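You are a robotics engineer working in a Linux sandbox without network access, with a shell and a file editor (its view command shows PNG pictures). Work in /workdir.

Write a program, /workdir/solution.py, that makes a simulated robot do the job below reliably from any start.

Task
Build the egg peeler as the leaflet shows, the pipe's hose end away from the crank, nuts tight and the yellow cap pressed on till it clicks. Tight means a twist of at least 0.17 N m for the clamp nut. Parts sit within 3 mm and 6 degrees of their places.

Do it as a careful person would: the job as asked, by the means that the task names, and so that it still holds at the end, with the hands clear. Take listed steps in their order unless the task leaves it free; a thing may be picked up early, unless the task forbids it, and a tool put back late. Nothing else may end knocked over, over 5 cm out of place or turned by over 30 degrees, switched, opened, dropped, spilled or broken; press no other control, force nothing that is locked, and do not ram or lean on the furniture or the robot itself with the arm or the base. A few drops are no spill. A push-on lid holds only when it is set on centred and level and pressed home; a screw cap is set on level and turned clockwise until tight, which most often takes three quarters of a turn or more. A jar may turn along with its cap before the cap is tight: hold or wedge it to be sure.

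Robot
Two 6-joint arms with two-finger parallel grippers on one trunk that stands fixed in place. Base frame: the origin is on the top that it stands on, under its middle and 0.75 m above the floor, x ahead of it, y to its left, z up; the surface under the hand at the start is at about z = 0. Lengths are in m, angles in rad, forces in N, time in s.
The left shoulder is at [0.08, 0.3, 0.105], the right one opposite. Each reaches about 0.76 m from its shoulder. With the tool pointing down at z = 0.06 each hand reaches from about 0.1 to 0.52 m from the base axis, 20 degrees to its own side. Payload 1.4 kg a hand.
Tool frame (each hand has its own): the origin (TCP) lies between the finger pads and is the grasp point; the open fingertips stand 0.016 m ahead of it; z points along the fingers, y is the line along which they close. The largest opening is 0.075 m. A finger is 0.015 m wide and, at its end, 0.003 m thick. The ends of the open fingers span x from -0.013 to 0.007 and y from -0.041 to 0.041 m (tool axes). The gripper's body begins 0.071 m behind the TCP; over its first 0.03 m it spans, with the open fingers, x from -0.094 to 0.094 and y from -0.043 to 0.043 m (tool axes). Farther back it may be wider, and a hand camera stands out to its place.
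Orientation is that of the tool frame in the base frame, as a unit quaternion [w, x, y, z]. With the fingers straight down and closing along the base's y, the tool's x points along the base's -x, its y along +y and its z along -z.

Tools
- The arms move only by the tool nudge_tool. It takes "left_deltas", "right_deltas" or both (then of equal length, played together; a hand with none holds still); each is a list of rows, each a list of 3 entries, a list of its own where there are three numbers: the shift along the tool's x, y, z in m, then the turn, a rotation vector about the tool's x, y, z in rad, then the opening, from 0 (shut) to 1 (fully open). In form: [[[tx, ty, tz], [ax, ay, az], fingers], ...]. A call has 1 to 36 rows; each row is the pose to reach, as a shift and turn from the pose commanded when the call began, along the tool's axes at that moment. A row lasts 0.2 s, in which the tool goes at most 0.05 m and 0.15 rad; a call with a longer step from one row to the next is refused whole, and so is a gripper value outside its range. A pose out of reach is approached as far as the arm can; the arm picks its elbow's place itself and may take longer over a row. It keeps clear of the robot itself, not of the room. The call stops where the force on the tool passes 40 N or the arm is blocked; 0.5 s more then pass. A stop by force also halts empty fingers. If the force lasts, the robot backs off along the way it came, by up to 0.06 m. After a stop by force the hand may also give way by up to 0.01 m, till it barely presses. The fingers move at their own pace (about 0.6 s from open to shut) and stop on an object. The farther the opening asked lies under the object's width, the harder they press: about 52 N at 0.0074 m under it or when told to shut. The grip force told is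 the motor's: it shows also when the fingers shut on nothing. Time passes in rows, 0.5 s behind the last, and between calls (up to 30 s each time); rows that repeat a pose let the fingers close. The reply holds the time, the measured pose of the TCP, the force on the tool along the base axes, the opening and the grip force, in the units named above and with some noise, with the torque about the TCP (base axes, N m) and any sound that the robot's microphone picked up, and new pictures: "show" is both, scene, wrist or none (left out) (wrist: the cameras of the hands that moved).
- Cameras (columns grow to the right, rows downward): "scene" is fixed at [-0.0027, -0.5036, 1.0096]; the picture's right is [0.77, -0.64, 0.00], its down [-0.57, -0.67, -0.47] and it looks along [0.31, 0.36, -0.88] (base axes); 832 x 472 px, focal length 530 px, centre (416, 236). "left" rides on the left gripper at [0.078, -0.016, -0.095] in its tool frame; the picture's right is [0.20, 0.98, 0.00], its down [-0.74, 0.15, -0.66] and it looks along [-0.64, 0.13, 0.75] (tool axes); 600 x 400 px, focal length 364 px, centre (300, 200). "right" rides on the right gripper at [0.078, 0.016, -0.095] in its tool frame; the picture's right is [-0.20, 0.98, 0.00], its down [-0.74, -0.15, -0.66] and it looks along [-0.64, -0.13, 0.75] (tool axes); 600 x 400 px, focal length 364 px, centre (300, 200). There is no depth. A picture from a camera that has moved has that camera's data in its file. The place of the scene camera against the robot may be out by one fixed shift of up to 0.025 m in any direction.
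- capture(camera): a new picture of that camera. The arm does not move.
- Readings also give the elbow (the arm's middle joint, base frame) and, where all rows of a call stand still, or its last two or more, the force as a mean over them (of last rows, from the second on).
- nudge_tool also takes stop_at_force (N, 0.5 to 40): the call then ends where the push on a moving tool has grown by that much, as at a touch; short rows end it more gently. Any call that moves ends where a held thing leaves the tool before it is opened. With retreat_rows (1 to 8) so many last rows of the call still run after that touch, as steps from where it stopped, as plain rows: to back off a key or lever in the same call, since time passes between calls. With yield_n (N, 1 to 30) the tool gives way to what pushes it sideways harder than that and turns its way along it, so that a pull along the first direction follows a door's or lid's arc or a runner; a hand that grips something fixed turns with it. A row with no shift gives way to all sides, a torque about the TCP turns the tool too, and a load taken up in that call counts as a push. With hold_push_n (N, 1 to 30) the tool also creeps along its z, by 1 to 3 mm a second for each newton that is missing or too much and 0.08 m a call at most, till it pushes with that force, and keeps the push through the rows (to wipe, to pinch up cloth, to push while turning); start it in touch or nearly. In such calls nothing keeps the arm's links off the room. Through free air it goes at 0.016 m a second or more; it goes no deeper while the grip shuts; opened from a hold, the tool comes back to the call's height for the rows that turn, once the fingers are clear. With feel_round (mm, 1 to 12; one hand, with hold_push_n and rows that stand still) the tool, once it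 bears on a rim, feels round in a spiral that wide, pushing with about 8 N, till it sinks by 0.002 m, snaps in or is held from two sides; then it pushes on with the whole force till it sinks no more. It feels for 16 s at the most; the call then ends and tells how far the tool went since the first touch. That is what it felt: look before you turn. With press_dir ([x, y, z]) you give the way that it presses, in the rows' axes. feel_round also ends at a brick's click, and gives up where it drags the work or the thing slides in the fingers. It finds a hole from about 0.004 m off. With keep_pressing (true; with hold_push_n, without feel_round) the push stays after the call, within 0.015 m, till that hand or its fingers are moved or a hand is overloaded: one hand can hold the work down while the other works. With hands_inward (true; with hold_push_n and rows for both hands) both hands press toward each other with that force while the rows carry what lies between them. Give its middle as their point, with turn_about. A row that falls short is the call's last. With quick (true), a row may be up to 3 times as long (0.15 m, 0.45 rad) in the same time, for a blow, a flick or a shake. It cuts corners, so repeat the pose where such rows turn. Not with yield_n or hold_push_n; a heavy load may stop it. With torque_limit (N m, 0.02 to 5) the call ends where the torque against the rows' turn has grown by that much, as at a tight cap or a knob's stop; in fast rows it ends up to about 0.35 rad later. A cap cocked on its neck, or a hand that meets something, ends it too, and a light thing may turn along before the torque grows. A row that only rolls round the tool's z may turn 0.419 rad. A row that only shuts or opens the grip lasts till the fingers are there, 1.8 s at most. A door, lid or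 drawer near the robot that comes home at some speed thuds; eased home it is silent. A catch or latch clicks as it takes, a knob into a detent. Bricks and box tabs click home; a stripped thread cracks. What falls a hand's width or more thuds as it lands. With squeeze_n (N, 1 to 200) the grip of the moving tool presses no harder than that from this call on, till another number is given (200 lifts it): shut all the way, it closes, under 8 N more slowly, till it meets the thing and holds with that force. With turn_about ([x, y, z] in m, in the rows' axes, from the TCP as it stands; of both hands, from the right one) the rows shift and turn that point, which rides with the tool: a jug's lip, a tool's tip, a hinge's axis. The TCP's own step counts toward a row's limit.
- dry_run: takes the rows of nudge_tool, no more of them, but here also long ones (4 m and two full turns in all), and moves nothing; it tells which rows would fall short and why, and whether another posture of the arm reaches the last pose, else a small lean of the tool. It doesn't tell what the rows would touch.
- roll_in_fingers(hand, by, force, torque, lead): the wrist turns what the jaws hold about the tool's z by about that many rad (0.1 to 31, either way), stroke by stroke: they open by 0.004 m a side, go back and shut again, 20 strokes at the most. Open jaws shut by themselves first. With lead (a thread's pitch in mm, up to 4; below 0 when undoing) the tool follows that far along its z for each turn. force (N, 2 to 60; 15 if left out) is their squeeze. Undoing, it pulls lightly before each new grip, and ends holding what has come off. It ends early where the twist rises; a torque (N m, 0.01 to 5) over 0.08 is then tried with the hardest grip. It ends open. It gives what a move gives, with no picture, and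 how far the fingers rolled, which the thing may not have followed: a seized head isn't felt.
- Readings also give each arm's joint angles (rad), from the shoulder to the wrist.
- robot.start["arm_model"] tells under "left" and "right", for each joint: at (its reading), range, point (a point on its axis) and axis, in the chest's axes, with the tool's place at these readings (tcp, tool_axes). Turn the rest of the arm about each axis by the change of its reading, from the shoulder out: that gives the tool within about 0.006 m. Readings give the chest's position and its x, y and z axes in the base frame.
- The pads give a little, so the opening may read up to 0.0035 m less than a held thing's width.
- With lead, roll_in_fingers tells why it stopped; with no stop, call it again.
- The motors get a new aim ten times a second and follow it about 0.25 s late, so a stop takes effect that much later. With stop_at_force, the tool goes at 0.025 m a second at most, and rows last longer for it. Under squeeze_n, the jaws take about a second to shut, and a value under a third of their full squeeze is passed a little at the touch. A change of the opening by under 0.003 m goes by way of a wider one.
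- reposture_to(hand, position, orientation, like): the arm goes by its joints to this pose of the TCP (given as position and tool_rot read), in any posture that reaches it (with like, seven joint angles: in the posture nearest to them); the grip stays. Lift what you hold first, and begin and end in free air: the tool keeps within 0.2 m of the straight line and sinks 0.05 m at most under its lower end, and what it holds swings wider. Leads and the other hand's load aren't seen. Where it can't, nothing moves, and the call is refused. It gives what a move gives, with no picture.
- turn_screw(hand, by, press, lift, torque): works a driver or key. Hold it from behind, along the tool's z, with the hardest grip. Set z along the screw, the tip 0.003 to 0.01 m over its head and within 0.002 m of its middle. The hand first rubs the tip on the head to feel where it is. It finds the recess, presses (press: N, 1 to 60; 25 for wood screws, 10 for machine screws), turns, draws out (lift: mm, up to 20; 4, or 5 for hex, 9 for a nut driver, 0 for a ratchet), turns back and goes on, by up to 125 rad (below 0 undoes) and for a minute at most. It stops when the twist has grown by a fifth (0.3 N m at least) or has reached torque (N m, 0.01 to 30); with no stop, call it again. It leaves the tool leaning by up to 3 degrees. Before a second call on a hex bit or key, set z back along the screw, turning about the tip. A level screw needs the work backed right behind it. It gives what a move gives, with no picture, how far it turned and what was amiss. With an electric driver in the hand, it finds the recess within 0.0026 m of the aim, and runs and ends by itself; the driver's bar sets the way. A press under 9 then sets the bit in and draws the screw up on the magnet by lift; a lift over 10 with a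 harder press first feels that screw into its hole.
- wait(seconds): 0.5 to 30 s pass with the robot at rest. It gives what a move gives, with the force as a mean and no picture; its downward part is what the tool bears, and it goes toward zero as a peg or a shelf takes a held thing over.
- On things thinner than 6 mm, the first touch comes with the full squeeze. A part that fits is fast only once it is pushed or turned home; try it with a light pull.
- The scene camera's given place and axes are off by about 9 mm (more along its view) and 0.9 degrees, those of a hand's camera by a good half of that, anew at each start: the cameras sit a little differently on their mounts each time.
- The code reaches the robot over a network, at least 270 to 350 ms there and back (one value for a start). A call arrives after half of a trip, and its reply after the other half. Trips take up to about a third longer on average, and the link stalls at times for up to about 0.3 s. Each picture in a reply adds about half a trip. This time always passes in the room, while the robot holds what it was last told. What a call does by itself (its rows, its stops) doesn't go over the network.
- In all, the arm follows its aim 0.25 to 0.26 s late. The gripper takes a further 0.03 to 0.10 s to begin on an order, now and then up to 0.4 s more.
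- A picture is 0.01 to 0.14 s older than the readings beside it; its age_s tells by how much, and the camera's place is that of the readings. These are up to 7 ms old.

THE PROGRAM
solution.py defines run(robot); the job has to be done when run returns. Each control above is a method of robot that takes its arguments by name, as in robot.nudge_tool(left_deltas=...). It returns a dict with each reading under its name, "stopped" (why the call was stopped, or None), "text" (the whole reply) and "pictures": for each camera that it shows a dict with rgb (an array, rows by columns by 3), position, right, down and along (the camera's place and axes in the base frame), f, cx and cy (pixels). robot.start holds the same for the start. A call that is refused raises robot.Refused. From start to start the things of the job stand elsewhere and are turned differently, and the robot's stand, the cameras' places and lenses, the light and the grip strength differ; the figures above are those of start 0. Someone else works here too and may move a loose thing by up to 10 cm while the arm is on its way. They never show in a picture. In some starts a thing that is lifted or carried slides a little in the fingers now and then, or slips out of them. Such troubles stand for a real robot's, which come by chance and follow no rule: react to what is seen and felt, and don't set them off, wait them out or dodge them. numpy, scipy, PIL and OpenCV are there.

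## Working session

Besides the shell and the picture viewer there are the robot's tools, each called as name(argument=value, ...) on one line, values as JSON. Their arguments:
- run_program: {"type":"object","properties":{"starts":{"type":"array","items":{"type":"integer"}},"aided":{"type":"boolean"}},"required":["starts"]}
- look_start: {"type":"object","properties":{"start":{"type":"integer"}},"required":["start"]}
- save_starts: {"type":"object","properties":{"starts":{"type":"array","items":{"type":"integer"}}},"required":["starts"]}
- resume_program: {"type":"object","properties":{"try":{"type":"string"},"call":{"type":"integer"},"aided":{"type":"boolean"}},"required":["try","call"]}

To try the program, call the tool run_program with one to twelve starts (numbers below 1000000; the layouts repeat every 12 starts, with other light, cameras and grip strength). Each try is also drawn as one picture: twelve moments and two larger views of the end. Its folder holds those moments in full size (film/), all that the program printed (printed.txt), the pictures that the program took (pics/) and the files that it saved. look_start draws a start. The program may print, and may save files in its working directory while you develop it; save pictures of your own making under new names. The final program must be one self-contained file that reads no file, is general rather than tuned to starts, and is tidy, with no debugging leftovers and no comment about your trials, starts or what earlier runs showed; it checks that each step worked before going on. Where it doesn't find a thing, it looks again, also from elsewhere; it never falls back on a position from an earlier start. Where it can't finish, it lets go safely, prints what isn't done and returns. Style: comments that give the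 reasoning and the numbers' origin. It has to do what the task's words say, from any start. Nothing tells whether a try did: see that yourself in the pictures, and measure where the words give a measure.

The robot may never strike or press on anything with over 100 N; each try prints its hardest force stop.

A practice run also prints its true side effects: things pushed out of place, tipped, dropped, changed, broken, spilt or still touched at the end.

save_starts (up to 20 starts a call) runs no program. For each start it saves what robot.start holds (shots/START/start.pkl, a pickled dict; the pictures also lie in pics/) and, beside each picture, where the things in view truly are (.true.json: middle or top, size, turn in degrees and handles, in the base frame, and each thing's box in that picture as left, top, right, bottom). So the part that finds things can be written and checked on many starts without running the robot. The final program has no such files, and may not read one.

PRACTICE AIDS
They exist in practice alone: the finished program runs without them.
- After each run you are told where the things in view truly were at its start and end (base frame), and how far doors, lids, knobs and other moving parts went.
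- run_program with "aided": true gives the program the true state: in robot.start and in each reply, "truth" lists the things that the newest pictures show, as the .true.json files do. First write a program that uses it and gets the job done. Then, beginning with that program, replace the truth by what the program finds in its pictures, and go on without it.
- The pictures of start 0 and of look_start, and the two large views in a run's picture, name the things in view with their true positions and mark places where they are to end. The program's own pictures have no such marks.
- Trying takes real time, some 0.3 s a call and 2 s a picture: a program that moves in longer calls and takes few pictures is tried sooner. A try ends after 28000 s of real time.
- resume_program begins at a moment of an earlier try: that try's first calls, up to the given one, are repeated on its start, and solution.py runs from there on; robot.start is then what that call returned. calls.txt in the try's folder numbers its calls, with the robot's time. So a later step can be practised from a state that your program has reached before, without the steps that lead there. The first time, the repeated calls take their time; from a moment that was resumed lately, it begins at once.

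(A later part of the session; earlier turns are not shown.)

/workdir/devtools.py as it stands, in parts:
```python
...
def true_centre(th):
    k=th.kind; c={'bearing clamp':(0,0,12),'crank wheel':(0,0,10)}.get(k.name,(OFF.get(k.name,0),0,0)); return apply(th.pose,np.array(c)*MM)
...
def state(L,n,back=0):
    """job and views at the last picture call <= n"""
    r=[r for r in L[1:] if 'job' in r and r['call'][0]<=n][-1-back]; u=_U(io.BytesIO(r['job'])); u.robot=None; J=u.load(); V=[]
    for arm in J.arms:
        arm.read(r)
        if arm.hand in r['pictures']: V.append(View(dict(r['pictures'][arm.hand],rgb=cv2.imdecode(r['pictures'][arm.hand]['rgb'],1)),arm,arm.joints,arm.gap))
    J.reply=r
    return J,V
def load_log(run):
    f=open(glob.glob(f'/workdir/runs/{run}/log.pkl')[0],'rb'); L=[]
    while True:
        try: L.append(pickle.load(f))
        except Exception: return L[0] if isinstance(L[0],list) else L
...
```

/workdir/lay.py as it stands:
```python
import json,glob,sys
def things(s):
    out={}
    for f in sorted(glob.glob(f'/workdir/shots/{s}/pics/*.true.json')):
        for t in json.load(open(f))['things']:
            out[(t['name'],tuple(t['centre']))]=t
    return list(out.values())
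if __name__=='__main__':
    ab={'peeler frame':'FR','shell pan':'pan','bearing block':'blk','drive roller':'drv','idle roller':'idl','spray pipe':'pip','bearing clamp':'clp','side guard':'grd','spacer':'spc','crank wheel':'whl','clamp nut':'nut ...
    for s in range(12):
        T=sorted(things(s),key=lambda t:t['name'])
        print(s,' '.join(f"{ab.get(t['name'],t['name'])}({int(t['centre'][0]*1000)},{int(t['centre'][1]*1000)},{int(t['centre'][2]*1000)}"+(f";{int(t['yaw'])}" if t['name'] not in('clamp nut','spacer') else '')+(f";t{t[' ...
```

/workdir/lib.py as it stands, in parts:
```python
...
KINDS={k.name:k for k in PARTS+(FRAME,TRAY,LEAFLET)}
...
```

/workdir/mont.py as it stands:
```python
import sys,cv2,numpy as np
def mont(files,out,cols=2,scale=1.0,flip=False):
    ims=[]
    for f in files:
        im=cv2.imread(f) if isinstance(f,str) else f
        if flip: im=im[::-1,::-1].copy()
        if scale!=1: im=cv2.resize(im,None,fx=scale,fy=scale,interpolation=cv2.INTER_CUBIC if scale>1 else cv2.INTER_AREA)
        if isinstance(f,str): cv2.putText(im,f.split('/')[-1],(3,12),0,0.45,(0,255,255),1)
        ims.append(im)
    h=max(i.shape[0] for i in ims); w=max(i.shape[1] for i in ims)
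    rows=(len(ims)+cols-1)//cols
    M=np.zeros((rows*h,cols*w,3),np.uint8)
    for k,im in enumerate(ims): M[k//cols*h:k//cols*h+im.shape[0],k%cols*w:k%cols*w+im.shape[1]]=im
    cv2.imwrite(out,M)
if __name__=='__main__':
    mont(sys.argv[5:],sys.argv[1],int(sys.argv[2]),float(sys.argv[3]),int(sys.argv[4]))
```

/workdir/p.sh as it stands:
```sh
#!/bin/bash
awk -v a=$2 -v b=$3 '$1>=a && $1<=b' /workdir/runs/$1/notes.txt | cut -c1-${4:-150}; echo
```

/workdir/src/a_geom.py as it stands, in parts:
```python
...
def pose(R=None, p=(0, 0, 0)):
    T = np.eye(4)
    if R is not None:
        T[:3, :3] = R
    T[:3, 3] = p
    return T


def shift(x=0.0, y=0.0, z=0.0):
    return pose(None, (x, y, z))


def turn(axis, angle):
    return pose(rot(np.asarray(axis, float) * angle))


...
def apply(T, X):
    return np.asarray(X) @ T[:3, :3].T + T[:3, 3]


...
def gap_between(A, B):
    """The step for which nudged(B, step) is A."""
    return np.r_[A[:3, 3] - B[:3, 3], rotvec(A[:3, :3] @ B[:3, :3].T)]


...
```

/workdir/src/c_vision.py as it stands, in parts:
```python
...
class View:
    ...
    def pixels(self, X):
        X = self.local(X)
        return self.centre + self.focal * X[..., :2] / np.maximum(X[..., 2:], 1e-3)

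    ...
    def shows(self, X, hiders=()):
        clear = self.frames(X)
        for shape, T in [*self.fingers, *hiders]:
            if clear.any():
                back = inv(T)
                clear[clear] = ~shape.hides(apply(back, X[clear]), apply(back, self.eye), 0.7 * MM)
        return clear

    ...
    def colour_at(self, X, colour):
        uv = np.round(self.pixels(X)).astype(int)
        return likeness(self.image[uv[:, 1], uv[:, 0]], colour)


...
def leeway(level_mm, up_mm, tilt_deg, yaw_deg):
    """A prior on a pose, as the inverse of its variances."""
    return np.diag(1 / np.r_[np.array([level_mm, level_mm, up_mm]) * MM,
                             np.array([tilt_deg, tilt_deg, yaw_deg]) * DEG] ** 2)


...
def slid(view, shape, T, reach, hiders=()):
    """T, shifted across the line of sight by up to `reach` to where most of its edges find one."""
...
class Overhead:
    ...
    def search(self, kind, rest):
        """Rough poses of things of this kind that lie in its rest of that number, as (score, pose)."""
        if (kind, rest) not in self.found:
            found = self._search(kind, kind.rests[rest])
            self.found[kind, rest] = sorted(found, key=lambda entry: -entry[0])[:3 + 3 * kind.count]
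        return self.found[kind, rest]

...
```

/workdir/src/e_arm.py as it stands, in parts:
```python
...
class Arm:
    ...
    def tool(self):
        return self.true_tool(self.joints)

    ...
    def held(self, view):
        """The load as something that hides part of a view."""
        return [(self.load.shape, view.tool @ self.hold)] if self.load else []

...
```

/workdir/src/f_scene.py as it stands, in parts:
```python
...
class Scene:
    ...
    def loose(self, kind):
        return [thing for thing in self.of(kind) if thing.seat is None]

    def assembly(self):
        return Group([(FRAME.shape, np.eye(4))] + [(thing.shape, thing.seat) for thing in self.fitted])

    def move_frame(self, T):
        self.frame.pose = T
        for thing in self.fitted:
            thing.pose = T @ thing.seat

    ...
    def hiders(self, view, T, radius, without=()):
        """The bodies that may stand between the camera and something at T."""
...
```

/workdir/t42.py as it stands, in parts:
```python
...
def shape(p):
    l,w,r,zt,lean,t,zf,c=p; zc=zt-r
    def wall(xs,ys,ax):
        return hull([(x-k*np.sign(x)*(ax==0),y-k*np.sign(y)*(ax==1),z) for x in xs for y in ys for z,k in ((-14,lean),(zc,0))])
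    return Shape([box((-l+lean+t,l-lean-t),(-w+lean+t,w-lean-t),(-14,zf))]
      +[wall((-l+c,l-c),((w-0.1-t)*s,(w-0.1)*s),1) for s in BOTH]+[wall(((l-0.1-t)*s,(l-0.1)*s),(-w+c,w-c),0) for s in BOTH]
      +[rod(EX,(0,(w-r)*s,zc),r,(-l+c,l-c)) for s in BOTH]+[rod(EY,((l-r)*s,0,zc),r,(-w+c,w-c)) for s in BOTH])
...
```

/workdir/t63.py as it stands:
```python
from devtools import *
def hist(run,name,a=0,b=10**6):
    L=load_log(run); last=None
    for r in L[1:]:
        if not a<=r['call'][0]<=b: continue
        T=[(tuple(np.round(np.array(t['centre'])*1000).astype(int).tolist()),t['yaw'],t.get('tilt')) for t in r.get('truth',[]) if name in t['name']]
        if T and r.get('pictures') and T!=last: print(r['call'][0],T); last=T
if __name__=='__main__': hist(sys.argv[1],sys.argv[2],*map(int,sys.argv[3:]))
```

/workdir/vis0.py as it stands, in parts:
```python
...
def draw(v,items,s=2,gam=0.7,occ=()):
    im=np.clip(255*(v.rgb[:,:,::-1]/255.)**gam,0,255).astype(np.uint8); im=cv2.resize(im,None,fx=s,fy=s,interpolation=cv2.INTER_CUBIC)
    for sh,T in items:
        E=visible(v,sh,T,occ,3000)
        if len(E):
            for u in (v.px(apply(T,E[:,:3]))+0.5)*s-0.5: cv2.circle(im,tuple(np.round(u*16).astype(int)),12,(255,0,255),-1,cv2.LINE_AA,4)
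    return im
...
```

```bash
cd /workdir && python t63.py 029_start7 guard 380 530 | cut -c1-170 | head -20; ./p.sh 029_start9 385 490 | cut -c1-200; python show.py -s 1.0 -c 3 029_start7:515 029_start9:406 411 414 476 478
```

```text
381 [((435, -170, 31), -90.0, 0), ((490, -170, 31), -90.0, 0)]
418 [((376, 198, 140), 4.0, 0), ((493, -163, 31), -84.0, 0)]
421 [((377, 202, 113), 5.0, 12), ((493, -163, 31), -84.0, 0)]
432 [((375, 201, 102), 5.0, 1), ((493, -163, 31), -84.0, 0)]
437 [((375, 201, 138), 6.0, 1), ((493, -163, 31), -84.0, 0)]
440 [((378, 199, 114), 5.0, 12), ((493, -163, 31), -84.0, 0)]
451 [((376, 199, 138), 5.0, 1), ((493, -163, 31), -84.0, 0)]
454 [((378, 200, 114), 5.0, 12), ((493, -163, 31), -84.0, 0)]
463 [((369, 189, 141), 7.0, 11), ((493, -163, 31), -84.0, 0)]
466 [((276, 0, 71), 0.0, 1), ((493, -163, 31), -84.0, 0)]
468 [((277, -1, 37), 0.0, 1), ((493, -163, 31), -84.0, 0)]
477 [((278, -1, 21), 0.0, 0), ((493, -163, 31), -84.0, 0)]
488 [((379, 199, 138), 5.0, 2), ((493, -163, 31), -84.0, 0)]
491 [((379, 203, 113), 5.0, 13), ((493, -163, 31), -84.0, 0)]
506 [((381, 200, 82), 5.0, 1), ((493, -163, 31), -84.0, 0)]
510 [((381, 200, 81), 5.0, 0), ((493, -163, 31), -84.0, 0)]
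388 949    stroke 119.56 [0.8 0.8 -0.2] 21.70 0.02 
391 958    stroke 119.77 [-0.2 0.2 0.3] 21.30 0.02 
397 977  see clamp nut right 0.50 1.00 [0.5 1.7 -0.1 -0.1 0.3 -8.2]
397 977 PICK clamp nut right 8.41 [412.7 -351.5 11.5] [10.1 2.7 -3.9] [2.3 1.0 -9.7] [340.0 -200.0 19.4]
400 985  see clamp nut right 0.36 1.00 [0.0 -0.2 0.0 0.3 0.1 -0.4]
406 994  gap 21.70 22.80 off [1.6 -0.3 0.0 -0.0 -0.5 -0.1]
409 1003   load 0.22 0.76 [2.1 -0.0 -0.1 0.0 -0.1 0.1]
411 1006   load 0.34 0.60 [-1.4 -0.0 0.0 0.0 -30.8 0.3]
415 1016    settle [2.7 0.2 -8.0 0.1 -0.6 0.1] [2.6 6.7 13.9 14.9 -0.8 2.1] [-0.2 0.8 5.3] [-1.0 -3.1 0.0] 
415 1016 TROUBLE the hand does not get where it should
418 1021   load 0.34 0.60 [0.3 -0.1 -1.0 -0.2 0.6 0.6]
421 1030   load 0.34 0.60 [-0.2 0.0 1.0 -0.0 -1.0 0.1]
424 1043   load 0.28 0.77 [3.4 0.1 1.5 0.0 -0.4 -0.1]
427 1049 SET clamp nut [412.7 -351.7 11.6] [3.0 -2.8 2.7 -0.6 -0.9 -0.4] 
434 1069  see clamp nut right 0.42 1.00 [6.0 -9.9 6.0 1.0 0.4 -0.1]
434 1069 PICK clamp nut right 2.71 [418.7 -361.6 17.4] [1.5 0.9 4.1] [1.5 -4.4 -8.9] False
437 1076  see clamp nut right 0.40 1.00 [0.1 2.7 -2.5 3.0 1.0 -0.2]
444 1086  gap 21.60 22.80 off [1.4 0.2 1.1 0.1 -0.3 -0.1]
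447 1095   load 0.30 0.78 [2.9 0.0 1.6 0.1 -0.7 0.1]
447 1095   frame 0.44 0.46 [0.6 -0.2 0.6 -0.1 -0.2 -0.1]
450 1100   load 0.31 0.78 [-0.5 -0.0 0.1 -0.0 0.1 -0.1]
450 1100   frame 0.49 0.46 [0.7 -0.5 -0.1 0.0 -0.0 -0.1]
454 1107    settle [0.8 -1.8 -8.0 -1.6 -0.4 -0.0] [5.0 5.9 14.7 11.8 -9.1 14.6] [-0.9 0.8 3.6] [0.0 0.2 0.0] 
454 1107 TROUBLE the hand does not get where it should
457 1112   load 0.36 0.74 [-1.4 -0.1 -0.6 0.0 -0.3 0.0]
460 1120   load 0.25 0.75 [1.0 0.1 1.8 -0.1 -0.1 -0.1]
463 1125   load 0.22 0.78 [1.4 0.1 2.0 -0.0 0.1 -0.0]
466 1130 SET clamp nut [418.9 -358.9 14.9] [-0.4 1.0 -0.7 0.0 -0.0 0.1] 
473 1147  see clamp nut right 0.36 1.00 [1.2 6.0 0.4 -1.1 0.6 -12.0]
473 1147 PICK clamp nut right 7.57 [420.0 -353.0 11.8] [8.9 3.9 5.0] [2.7 -3.3 -9.1] False
476 1153  see clamp nut right 0.26 1.00 [0.9 -2.0 -0.0 -0.6 -0.0 -3.9]
476 1153 TROUBLE the clamp nut is not where it was
485 1194  see clamp nut right 0.78 1.00 [-1.0 1.8 1.4 -0.2 1.1 -0.2]
485 1194 PICK clamp nut right 1.48 [419.0 -362.5 8.9] [-0.0 -1.9 11.0] [0.1 3.3 -9.4] False
489 1200  see clamp nut right 0.75 1.00 [0.3 0.0 0.4 -0.4 0.1 -0.0]
```

View /workdir/v/a.png

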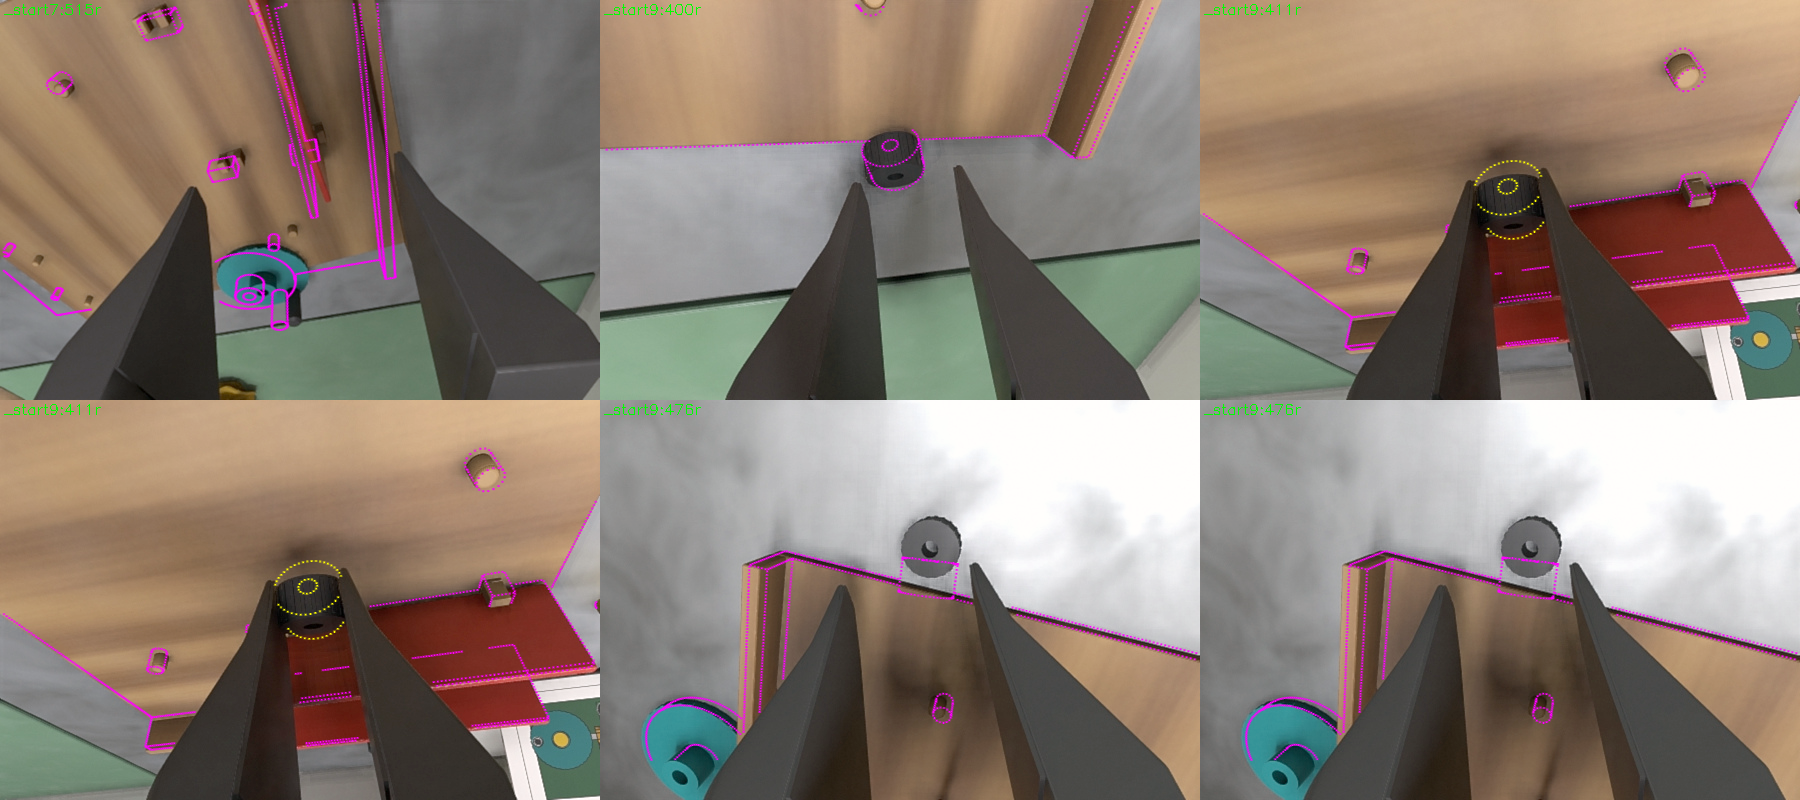

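```bash
cd /workdir && python t63.py 029_start9 nut 390 490 | cut -c1-190 | head -20
```

```text
397 [((229, 29, 98), -122.0, 0), ((411, -352, 12), -117.0, 34), ((320, 201, 98), 88.0, 0)]
409 [((229, 29, 98), -122.0, 0), ((340, -200, 71), -46.0, 20), ((320, 201, 98), 88.0, 0)]
411 [((229, 29, 98), -122.0, 0), ((340, -200, 37), -46.0, 20), ((320, 201, 98), 88.0, 0)]
418 [((229, 29, 98), -122.0, 0), ((342, -198, 61), -54.0, 47), ((320, 201, 98), 88.0, 0)]
421 [((229, 29, 98), -122.0, 0), ((413, -353, 61), -128.0, 63), ((320, 201, 98), 88.0, 0)]
424 [((229, 29, 98), -122.0, 0), ((410, -351, 28), 53.0, 42), ((320, 201, 98), 88.0, 0)]
434 [((229, 29, 98), -122.0, 0), ((419, -365, 7), 65.0, 0), ((320, 201, 98), 88.0, 0)]
447 [((229, 29, 98), -122.0, 0), ((321, 33, 134), 47.0, 74), ((320, 201, 98), 88.0, 0)]
450 [((229, 29, 98), -122.0, 0), ((320, 35, 111), 46.0, 75), ((320, 201, 98), 88.0, 0)]
457 [((229, 29, 98), -122.0, 0), ((320, 35, 135), 45.0, 77), ((320, 201, 98), 88.0, 0)]
460 [((229, 29, 98), -122.0, 0), ((420, -364, 60), 66.0, 1), ((320, 201, 98), 88.0, 0)]
463 [((229, 29, 98), -122.0, 0), ((421, -364, 25), 66.0, 1), ((320, 201, 98), 88.0, 0)]
473 [((229, 29, 98), -122.0, 0), ((419, -364, 7), 65.0, 0), ((320, 201, 98), 88.0, 0)]
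```

```bash
cd /workdir && cat > t70.py <<'EOF'
import glob,re,collections,numpy as np
S=collections.defaultdict(list); B=collections.defaultdict(list); Ld=collections.defaultdict(list)
for f in sorted(glob.glob('runs/02[4-9]*/notes.txt')):
    last=None
    for l in open(f):
        m=re.search(r' see (\w+ \w+) \w+ ([\d.]+) ([\d.]+)',l)
        if m: S[m[1]].append(float(m[2])); last=m[1]
        m=re.search(r'  load ([\d.]+) ([\d.]+)',l)
        if m and last: Ld[last].append(float(m[1]))
        if 'SURVEYED' in l:
            for n,b in re.findall(r"\('(\w+)', -?\d+, -?\d+, (?:np.float64\()?([\d.]+)",l): B[n].append(float(b))
for D in (S,Ld,B):
    for k,v in D.items(): print(f'{k:15} n {len(v):3} low',np.round(np.sort(v)[:8],2),'med',np.round(np.median(v),2))
    print()
EOF
python t70.py; cat lib.py mock.py | head -120
```

```text
shell pan       n  60 low [0.   0.07 0.24 0.55 0.56 0.56 0.57 0.58] med 0.69
bearing block   n  91 low [0.03 0.06 0.35 0.49 0.55 0.56 0.58 0.58] med 0.69
drive roller    n  44 low [0.65 0.67 0.67 0.67 0.68 0.69 0.7  0.7 ] med 0.74
idle roller     n  38 low [0.68 0.7  0.7  0.7  0.73 0.74 0.74 0.74] med 0.82
bearing clamp   n 289 low [0.32 0.33 0.33 0.34 0.35 0.39 0.4  0.43] med 0.72
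clamp nut       n  90 low [0.   0.03 0.26 0.36 0.36 0.4  0.42 0.5 ] med 0.8
side guard      n 118 low [0.26 0.3  0.36 0.39 0.39 0.4  0.64 0.64] med 0.86
crank wheel     n  32 low [0.61 0.62 0.62 0.67 0.68 0.68 0.68 0.7 ] med 0.74
spindle cap     n  14 low [0.88 0.91 0.91 0.92 0.93 0.93 0.93 0.94] med 0.94
spray pipe      n  20 low [0.6  0.69 0.69 0.71 0.73 0.74 0.74 0.74] med 0.78

shell pan       n 100 low [0.39 0.39 0.4  0.41 0.42 0.47 0.48 0.49] med 0.54
bearing block   n 140 low [0.62 0.63 0.64 0.65 0.66 0.66 0.66 0.67] med 0.75
drive roller    n 100 low [0.61 0.64 0.67 0.67 0.67 0.68 0.68 0.69] med 0.84
idle roller     n  69 low [0.47 0.61 0.63 0.64 0.66 0.66 0.67 0.67] med 0.83
bearing clamp   n 152 low [0.31 0.34 0.35 0.37 0.38 0.39 0.4  0.42] med 0.62
clamp nut       n 138 low [0.22 0.22 0.25 0.28 0.3  0.31 0.34 0.34] med 0.78
side guard      n 749 low [0.49 0.51 0.54 0.55 0.57 0.57 0.59 0.59] med 0.86
crank wheel     n  49 low [0.53 0.54 0.55 0.57 0.57 0.58 0.58 0.58] med 0.69
spindle cap     n  21 low [0.83 0.86 0.86 0.87 0.89 0.9  0.9  0.9 ] med 0.91
spray pipe      n  22 low [0.57 0.61 0.65 0.69 0.71 0.76 0.78 0.79] med 0.82

frame           n  21 low [0. 0. 0. 0. 0. 0. 0. 0.] med 0.0
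tray            n  41 low [0.53 0.56 0.56 0.57 0.61 0.62 0.62 0.62] med 0.69
pipe            n  21 low [0.49 0.49 0.51 0.51 0.52 0.54 0.55 0.55] med 0.61
roller          n  42 low [0.51 0.51 0.55 0.56 0.56 0.56 0.57 0.57] med 0.59
pan             n  21 low [0.57 0.58 0.6  0.64 0.65 0.68 0.68 0.68] med 0.7
guard           n  42 low [0.72 0.72 0.72 0.73 0.73 0.73 0.73 0.74] med 0.76
clamp           n  42 low [0.49 0.55 0.56 0.57 0.61 0.64 0.64 0.64] med 0.69
block           n  42 low [0.45 0.59 0.59 0.59 0.61 0.61 0.62 0.62] med 0.68
wheel           n  21 low [0.56 0.56 0.57 0.65 0.65 0.65 0.65 0.66] med 0.69
spacer          n  21 low [0.62 0.64 0.67 0.69 0.69 0.7  0.71 0.71] med 0.72
nut             n  84 low [0.47 0.57 0.57 0.59 0.61 0.62 0.65 0.65] med 0.74
cap             n  21 low [0.67 0.76 0.77 0.78 0.78 0.8  0.81 0.81] med 0.83
leaflet         n  21 low [0.41 0.41 0.42 0.49 0.64 0.66 0.66 0.66] med 0.7

import os; os.environ.setdefault('OPENBLAS_NUM_THREADS','1')
import glob,pickle,time,sys
_src=''.join(open(f).read() for f in sorted(glob.glob('/workdir/src/*.py')))
open('/tmp/all_%d.py'%os.getuid(),'w').write(_src)
exec(compile(_src,'/tmp/all_%d.py'%os.getuid(),'exec'))
np.set_printoptions(precision=2,suppress=True,linewidth=170)
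U=np.array([1000]*3+[1/DEG]*3)
def draw(v,items,s=1,gam=0.8,hiders=()):
    im=np.clip(255*(np.maximum(v.image[:,:,::-1],0)/255.)**gam,0,255).astype(np.uint8); im=cv2.resize(im,None,fx=s,fy=s,interpolation=cv2.INTER_CUBIC)
    for sh,T in items:
        E,_=v.edges_of(sh,T,hiders,3000)
        for u in (v.pixels(apply(T,E[:,:3]))+0.5)*s-0.5: cv2.circle(im,tuple(int(x) for x in np.round(u*16)),9,(255,0,255),-1,cv2.LINE_AA,4)
    return im
def truths(L):
    out={}
    for r in L:
        for t in r.get('truth',[]): out[(t['name'],tuple(np.round(t['centre'],2)))]=t
    return list(out.values())
KINDS={k.name:k for k in PARTS+(FRAME,TRAY,LEAFLET)}
def load_job(robot,s):
    J=Job(robot); C=pickle.load(open(f'/workdir/runs/009_start{s}/cal2.pkl','rb')); L0=pickle.load(open(f'/workdir/shots/{s}/start.pkl','rb'))
    for arm in J.arms:
        arm.first_joints=Arm(arm.hand,L0).joints; arm.measured_mount=C[arm.hand][0]; arm.set_errors(C[arm.hand][1])
    for n,T in pickle.load(open(f'/workdir/runs/009_start{s}/things.pkl','rb')):
        th=Thing(KINDS[n],T if KINDS[n] in PARTS else laid_flat(T),1)
        if n=='tray': th.shape=FITTED_TRAYS['left' if T[1,3]>0 else 'right']
        J.scene.things.append(th)
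    return J
class Fake:
    def __init__(s,n): s.start=pickle.load(open(f'/workdir/shots/{n}/start.pkl','rb'))
def note(*a):
    print(*[(f'{x:.2f}' if isinstance(x,(float,np.floating)) else np.array2string(x,precision=1,suppress_small=True,separator=' ').replace('  ',' ') if isinstance(x,np.ndarray) else x) for x in a])
from devtools import *
import lay
class Mock:
    class Refused(Exception): pass
    def __init__(s,n):
        s.start=pickle.load(open(f'/workdir/shots/{n}/start.pkl','rb')); s.cmd={}; s.gap={}; s.t=0; s.n=0; s.strokes=0; s.presses=0; s.fail=set()
        for h in HANDS: s.cmd[h]=Arm(h,s.start).reading; s.gap[h]=0.075
    def reposture_to(s,hand,position,orientation,like):
        s.cmd[hand]=pose(Rotation.from_quat(np.roll(orientation,-1)).as_matrix(),position); return s.nudge_tool()
    def dry_run(s,**k): return {'text':'ok'}
    def nudge_tool(s,show='none',**k):
        r={'stopped':None,'pictures':{}}; s.n+=1; s.t+=0.85
        for h in HANDS:
            rows=k.get(h+'_deltas')
            if rows:
                assert len(rows)<=36; s.t+=0.2*len(rows)
                P=np.array([np.eye(4)]+[pose(rot(a),p) for p,a,o in rows]); m=3 if k.get('quick') else 1
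                if (strides(P)*0.94).max()>m: raise s.Refused(f'step {strides(P).max():.2f} row {strides(P).argmax()} of {len(rows)}')
                s.cmd[h]=s.cmd[h]@P[-1]; o=rows[-1][2]*0.075
                if o>0: s.gap[h]=o; s.__dict__['o'+h]=o
                else:
                    f=sys._getframe(4); s.gap[h]=f.f_locals['carry'].width-0.001 if f.f_code.co_name=='pick' else s.gap[h] if s.gap[h]<s.__dict__.get('o'+h,0) else max(s.__dict__.get('o'+h,0)-0.0095,0)
                if 'torque_limit' in k:
                    s.strokes+=1
                    if s.strokes>=3: r['stopped']='torque'; s.cmd[h]=s.cmd[h]@inv(P[-1])
                    if s.strokes==4: s.strokes=0
                if any(f.name=='press_home' for f in traceback.extract_stack()): r['heard']='snap'
                if show!='none': r['pictures'][h]={'rgb':np.full((400,600,3),128,np.uint8),'f':364,'cx':300,'cy':200}; C=s.cmd[h]@camera_mount(h); r['pictures'][h].update(right=C[:3,0],down=C[:3,1],along=C[:3,2])
            x,y,z,w=Rotation.from_matrix(s.cmd[h][:3,:3]).as_quat()
            r.update({h+'_tool_rot':[w,x,y,z],h+'_position':s.cmd[h][:3,3].copy(),h+'_finger_gap':s.gap[h],h+'_contact_force':[0,0,0],h+'_wrist_torque':[0,0,0],h+'_joint angles':[0]*7})
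        return r
def fakefit(view,shape,T,prior,blurs=0,hiders=(),expected=None): return Match(T,0.7,view.edges_of(shape,T,hiders,300)[1],np.eye(6)*1e6)
def scene_of(J,s):
    f=f'/workdir/runs/009_start{s}/things.pkl'; sc=J.scene
    TR=truths(pickle.load(open(f'/workdir/runs/009_start{s}/log.pkl','rb')))+lay.things(s); TR=list({(t['name'],*np.round(t['centre'],2)):t for t in TR}.values())
    get=lambda n:[t for t in TR if t['name']==n]
    fr=get('peeler frame')[0]; sc.things.append(Thing(FRAME,shift(*fr['centre'][:2])@turn(EZ,fr['yaw']*DEG)))
    g=min(get('side guard'),key=lambda t:t['centre'][0])['centre']; sc.things.append(Thing(LEAFLET,shift(g[0]+0.12,g[1]+0.27))); d=get('drive roller')[0]
    t=Thing(TRAY,shift(g[0]-0.055,g[1]-0.05)); t.shape=FITTED_TRAYS['right']; sc.things.append(t)
    Td=shift(*d['centre'])@turn(EZ,d['yaw']*DEG)@shift(x=-0.014); t=Thing(TRAY,laid_flat(Td@turn(EZ,np.pi/2)@shift(0.011,-0.012))); t.shape=FITTED_TRAYS['left']; sc.things.append(t)
    for k in PARTS:
        for t in get(k.name):
            c={'bearing clamp':(0,0,12),'crank wheel':(0,0,10)}.get(k.name,(OFF.get(k.name,0),0,0))
            R=turn(EZ,t['yaw']*DEG)@turn(EY,np.pi/2*(t['tilt']>70 and k in (NUT,SPACER,CAP)))
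            th=Thing(k,shift(*t['centre'])@R@shift(*-np.array(c)*MM),1)
            if sc.missing([k]) and not any(th.overlaps(o) for o in sc.of(k)): sc.things.append(th)
    lack=[k.name for k in sc.missing(PARTS)]
    for k in sc.missing(PARTS):
        while sc.missing([k]): sc.things.append(Thing(k,J.stops(k,J.relief(),k.rests[0])[2],1))
    return lack
if __name__=='__main__':
  lib.fit=fakefit; lib.slid=lambda v,s,T,*a:T; lib.rate=lambda v,k,T,h,b,p:fakefit(v,k.shape,T,p,b,h); lib.Lookout.seek=lambda s,k,p:None
  def _push(s,arm,T,force,place=None):
    if not np.isfinite(arm.lead(arm.joints_for(T),force,np.zeros(3))).all(): print('NANPUSH')
    return s.aim_at(arm,arm.joints_for(T),0.18)
  lib.Rig.push=_push; lib.Arm.orders=lambda s,a:a
  for s in map(int,sys.argv[2:]):
    R=Mock(s); J=Job(R); t0=time.time(); print('==',s,'lack',scene_of(J,s)); out=[]
    def nt(*a):
        if sys.argv[1]=='v' and not a[0].startswith(' ') or sys.argv[1]=='vv': note(*a)
        if a[0]=='PICK': out.append(f"{a[1].split()[-1][:3]}{a[2][0].upper()}{a[3]:.0f}"+('>' if a[-1] is not False else ''))
        if a[0]=='TURN': out.append(f"t{a[1][0]}{a[2]}")
        if a[0]=='TROUBLE':
            out.append(f"!{a[1]}"[:60])
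            if sys.argv[1]!='q': short_trace(a[1]); globals()['TB']=a[1].__traceback__; raise KeyboardInterrupt
    lib.note=nt
    for steps in STAGES:
        try: J.build(steps)
        except Trouble as e: out.append('FAIL')
        except KeyboardInterrupt:
            while TB.tb_next: TB=TB.tb_next
            v=TB.tb_frame.f_locals
            if 'near' in v: k=(v['near']-v['allowed']).min(1).argmax(); note(v['arm'].hand,v['start'],v['goal'],v['near'][k]/MM,len(v['near']),v['tools'][k,[0,-1],:3,3]/MM)
            break
    J.stand_clear() if sys.argv[1]=='q' else 0; print(' '.join(k for k,_ in itertools.groupby(out)),'| t',int(R.t),'calls',R.n,'cpu',int(time.time()-t0),flush=True)
```

```bash
cd /workdir && cat > t71.py <<'EOF'
from devtools import *
import re,mont
ims=[]
for f in sorted(glob.glob('runs/02[5-9]*/notes.txt')):
    run=f.split('/')[1]; L=None
    for l in open(f):
        m=re.search(r'(\d+) \d+ +see (\w+ \w+) \w+ ([\d.]+) ([\d.]+)',l)
        if m and float(m[3])<0.5 and 'nut' not in l:
            try:
                L=L or load_log(run); J,V=state(L,int(m[1])); v=V[0]; k=KINDS[m[2]]
            except Exception as e: print(run,'x',e); continue
            th=min(J.scene.loose(k),key=lambda t:np.linalg.norm(t.place-v.tool[:3,3])); hid=J.scene.hiders(v,th.pose,k.radius,[th]+J.scene.of(TRAY))
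            ms=[fit(v,k.shape,T,leeway(6,2,4,8),(6,4,2.5,1.5,0.8),hid) for T in (th.pose,slid(v,k.shape,th.pose,0.015,hid))]; M=max(ms,key=lambda m:m.score)
            body=apply(M.pose,k.shape.body); body=body[v.shows(body,hid)]
            if len(body)<3: print(run,m[1],'hidden'); continue
            uv=np.round(v.pixels(body)).astype(int); rgb=v.image[uv[:,1],uv[:,0]]
            t2=copy.copy(th); t2.pose=M.pose; tr=[t for t in J.reply.get('truth',[]) if t['name']==k.name]
            e=min([np.linalg.norm(true_centre(t2)-t['centre']) for t in tr] or [9])
            print(run,m[1],m[2],m[3],f'raw {M.score:.2f} col {v.colour_at(body,k.colour).mean():.2f} rgb',np.median(rgb,0).round(),f'err {e*1000:.1f}')
            if e<0.01 and len(ims)<12: im=draw(v,[(k.shape,M.pose)],0.75,0.8,hid); cv2.putText(im,f'{run} {m[1]}',(3,14),0,0.5,(0,255,0),1); ims.append(im)
mont.mont(ims,'v/a.png',4)
EOF
python t71.py
```

```text
026_start0 131 hidden
026_start0 133 bearing block 0.03 raw 0.08 col 0.63 rgb [78. 78. 77.] err 591.8
026_start7 336 side guard 0.39 raw 0.40 col 0.84 rgb [92. 59. 57.] err 1.8
026_start9 223 hidden
027_start0 1802 side guard 0.40 raw 0.52 col 1.00 rgb [140.  46.  41.] err 20.3
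027_start0 1814 side guard 0.26 raw 0.65 col 0.00 rgb [142. 141. 144.] err 27.3
027_start0 2211 side guard 0.39 raw 0.44 col 0.47 rgb [57. 39. 38.] err 2.2
027_start2 1193 side guard 0.36 raw 0.25 col 0.47 rgb [67. 30. 16.] err 10.4
027_start6 62 shell pan 0.00 raw 0.07 col 0.00 rgb [123. 121. 124.] err 88.4
029_start1 360 bearing clamp 0.33 raw 0.33 col 0.90 rgb [103. 104. 103.] err 96.8
029_start4 153 bearing block 0.49 raw 0.63 col 0.37 rgb [67. 64. 58.] err 2.4
029_start4 263 bearing clamp 0.39 raw 0.61 col 0.24 rgb [55. 54. 53.] err 3.3
029_start4 266 bearing clamp 0.32 raw 0.52 col 0.19 rgb [54. 53. 52.] err 3.4
029_start4 283 bearing clamp 0.43 raw 0.63 col 0.29 rgb [60. 59. 59.] err 3.7
029_start4 286 bearing clamp 0.35 raw 0.54 col 0.24 rgb [57. 56. 55.] err 3.5
029_start4 314 bearing clamp 0.33 raw 0.42 col 0.53 rgb [66. 68. 70.] err 4.6
029_start4 329 bearing clamp 0.40 raw 0.49 col 0.50 rgb [68. 70. 72.] err 4.8
029_start4 333 bearing clamp 0.34 raw 0.49 col 0.31 rgb [59. 60. 61.] err 3.3
029_start7 515 side guard 0.30 raw 0.69 col 0.74 rgb [94. 35. 21.] err 4.9
```

```bash
cd /workdir && python show.py -s 0.75 -c 4 -d 0 029_start4:153 266 314 333 029_start1:360 026_start7:336 027_start0:2211 027_start0:1802 && echo ok
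```

```text
ok
```

View /workdir/v/a.png

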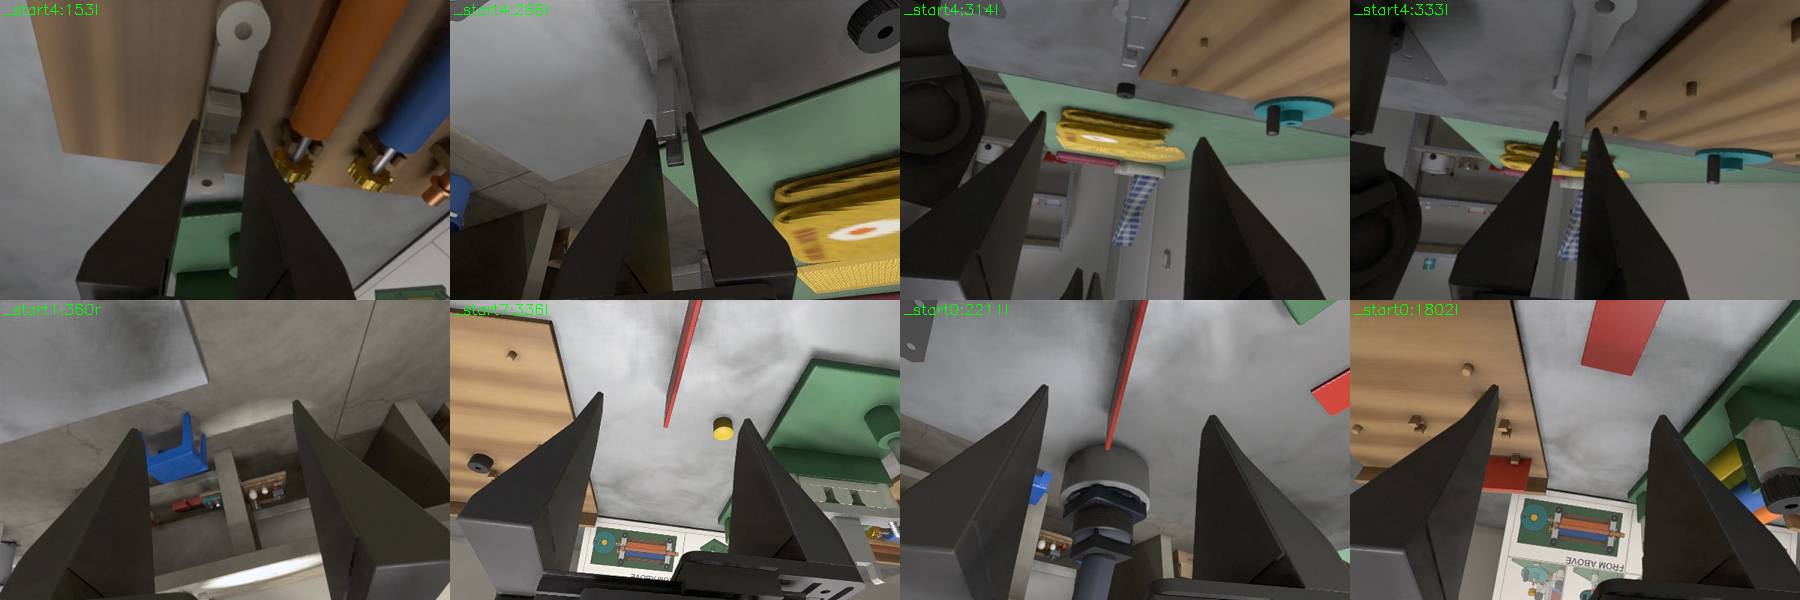

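```bash
cd /workdir && cat > t72.py <<'EOF'
from devtools import *
import re
rng=np.random.default_rng(0); good=[]; bad=[]
for f in sorted(glob.glob('runs/029*/notes.txt')):
    run=f.split('/')[1]; L=load_log(run); N=[(int(m[1]),float(m[2]),float(m[3])) for m in (re.search(r'(\d+) \d+ +frame ([\d.]+) ([\d.]+)',l) for l in open(f)) if m]
    good+=[(s,sh) for n,s,sh in N]
    for n,s,sh in N[::5]:
        J,V=state(L,n); v=V[0]; fr=J.scene.frame; a=rng.uniform(0,7); d=rng.uniform(0.02,0.1); J.scene.move_frame(shift(d*np.cos(a),d*np.sin(a))@fr.pose@turn(EZ,rng.normal()*0.1))
        hid=J.scene.hiders(v,fr.pose,FRAME.radius,[fr]+J.scene.fitted)+v.arm.held(v); A=J.scene.assembly()
        M=max([fit(v,A,T,leeway(1.5,1,0.3,0.4),(5,3,1.5,0.8),hid) for T in (fr.pose,slid(v,A,fr.pose,0.012,v.arm.held(v)))],key=lambda m:m.score)
        bad.append((M.score,M.share,np.linalg.norm(gap_between(M.pose,fr.pose)[:3])*1000))
G=np.array(good); B=np.array(bad); print(len(G),np.sort(G[G[:,1]>0.15,0])[:15]); B=B[B[:,1]>0.15]; print(len(B),B[np.argsort(-B[:,0])][:14].T)
EOF
python t72.py; cat t64.py edit.py
```

```text
230 [0.32 0.4  0.4  0.42 0.42 0.44 0.44 0.45 0.45 0.46 0.46 0.46 0.46 0.47 0.47]
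44 [[ 0.29  0.21  0.2   0.19  0.18  0.18  0.18  0.17  0.15  0.15  0.15  0.15  0.15  0.14]
 [ 0.23  0.31  0.33  0.34  0.3   0.16  0.39  0.27  0.78  0.3   0.34  0.36  0.72  0.63]
 [15.58  6.25  1.72  6.24 10.13 13.11  8.12 16.85 13.47 15.24  0.62 15.28  7.97  1.05]]
from devtools import *
L=load_log('029_start4'); J,V=state(L,497); sc=J.scene; arm=J.arms[1]
nut=[t for t in sc.loose(NUT)][0]; print(nut.place, sc.of(LEAFLET)[0].pose[:3,3], heading(sc.of(LEAFLET)[0].pose[:,0])/DEG, arm.zeros/DEG)
print([ (t['name'],t['centre'],t.get('size')) for r in L[1:] for t in r.get('truth',[]) if 'leaf' in t['name'] or 'tray' in t['name']][:3])
rng=np.random.default_rng(0); n=200000
tilt=rng.uniform(10,50,n)*DEG; ta=rng.uniform(0,2*np.pi,n); roll=rng.uniform(0,2*np.pi,n)
R=turns(2,ta)@turns(1,tilt)@turns(2,-ta+roll)@turn(EY,np.pi)
back=rng.uniform(4,13,n)*MM
T=shift(*nut.place)@R@shift(PAD_MIDDLE,0,0); T[:,:3,3]-=T[:,:3,2]*back[:,None]
q=arm.joints_for(T); e=arm.ease(np.nan_to_num(q)); bend=q[:,2]+FOREARM_BEND
ok=(joint_room(q)>0.02)&(bend>0.15); T,q,bend,tilt,back=T[ok],q[ok],bend[ok],tilt[ok],back[ok]
slant=np.abs(np.arcsin(T[:,2,1]))/DEG
gap=np.full(len(T),0.036)
rel=J.relief(arm,[nut]); c=clearance(rel,T,gap,0)
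print(len(T),(c>0).sum())
for name,without in [('all',[]),('no spacer',sc.of(SPACER)),('no leaflet',sc.of(LEAFLET)),('no tray',sc.of(TRAY))]:
    rel=Relief(sc.bodies([nut]+without)); c=clearance(rel,T,gap,0)
    print(name,[(f'slant<{s} bend>{b}',int(((c>0.001)&(slant<s)&(bend>b)).sum())) for s in (5,15,27) for b in (0.15,0.25,0.33)])
    if name=='all':
        for k in np.argsort(-np.minimum(c,0.003)*1000-bend*5+slant*0.03)[:12]: print('  tilt %.0f slant %.0f bend %.2f roll %.0f yaw %.0f back %.0f clear %.1f'%(tilt[k]/DEG,slant[k],bend[k],q[k,5]/DEG,q[k,4]/DEG,back[k]/MM,c[k]/MM))
print(nut.place*1000)
for name,bodies in [('table',[]),('wall',[(WALL,sc.of(LEAFLET)[0].pose)]),('leaflet',[(LEAFLET.shape,sc.of(LEAFLET)[0].pose)]),('tray',[(t.shape,t.pose) for t in sc.of(TRAY)]),('spacer',[(t.shape,t.pose) for t in sc.of(SPACER)]),('guards',[(t.shape,t.pose) for t in sc.of(GUARD)])]:
    c=clearance(Relief(bodies),T,gap-0.004,0)
    print(name,[(f's<{s} b>{b}',int(((c>-0.001)&(slant<s)&(bend>b)).sum())) for s in (5,15,27) for b in (0.15,0.33)])
c=clearance(Relief([]),T,gap-0.004,0); k=np.where((c>-0.001)&(slant<27))[0]
for i in k[::len(k)//25]: print('  tilt %.0f slant %.0f bend %.2f roll %.0f yaw %.0f back %.0f clear %.1f'%(tilt[i]/DEG,slant[i],bend[i],q[i,5]/DEG,q[i,4]/DEG,back[i]/MM,c[i]/MM), 'all %.1f'%(1000*clearance(J.relief(arm,[nut]),T[i:i+1],0.032,0)[0]))
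def _p(f): return '/workdir/src/'+f if '/' not in f else '/workdir/'+f
def sub(f,a,b):
    f=_p(f)
    s=open(f).read(); assert s.count(a)==1,(f,a,s.count(a)); open(f,'w').write(s.replace(a,b))
def between(f,a,b,new):
    f=_p(f); s=open(f).read(); i=s.index(a); j=s.index(b,i) if b else len(s); open(f,'w').write(s[:i]+new+s[j:])
```

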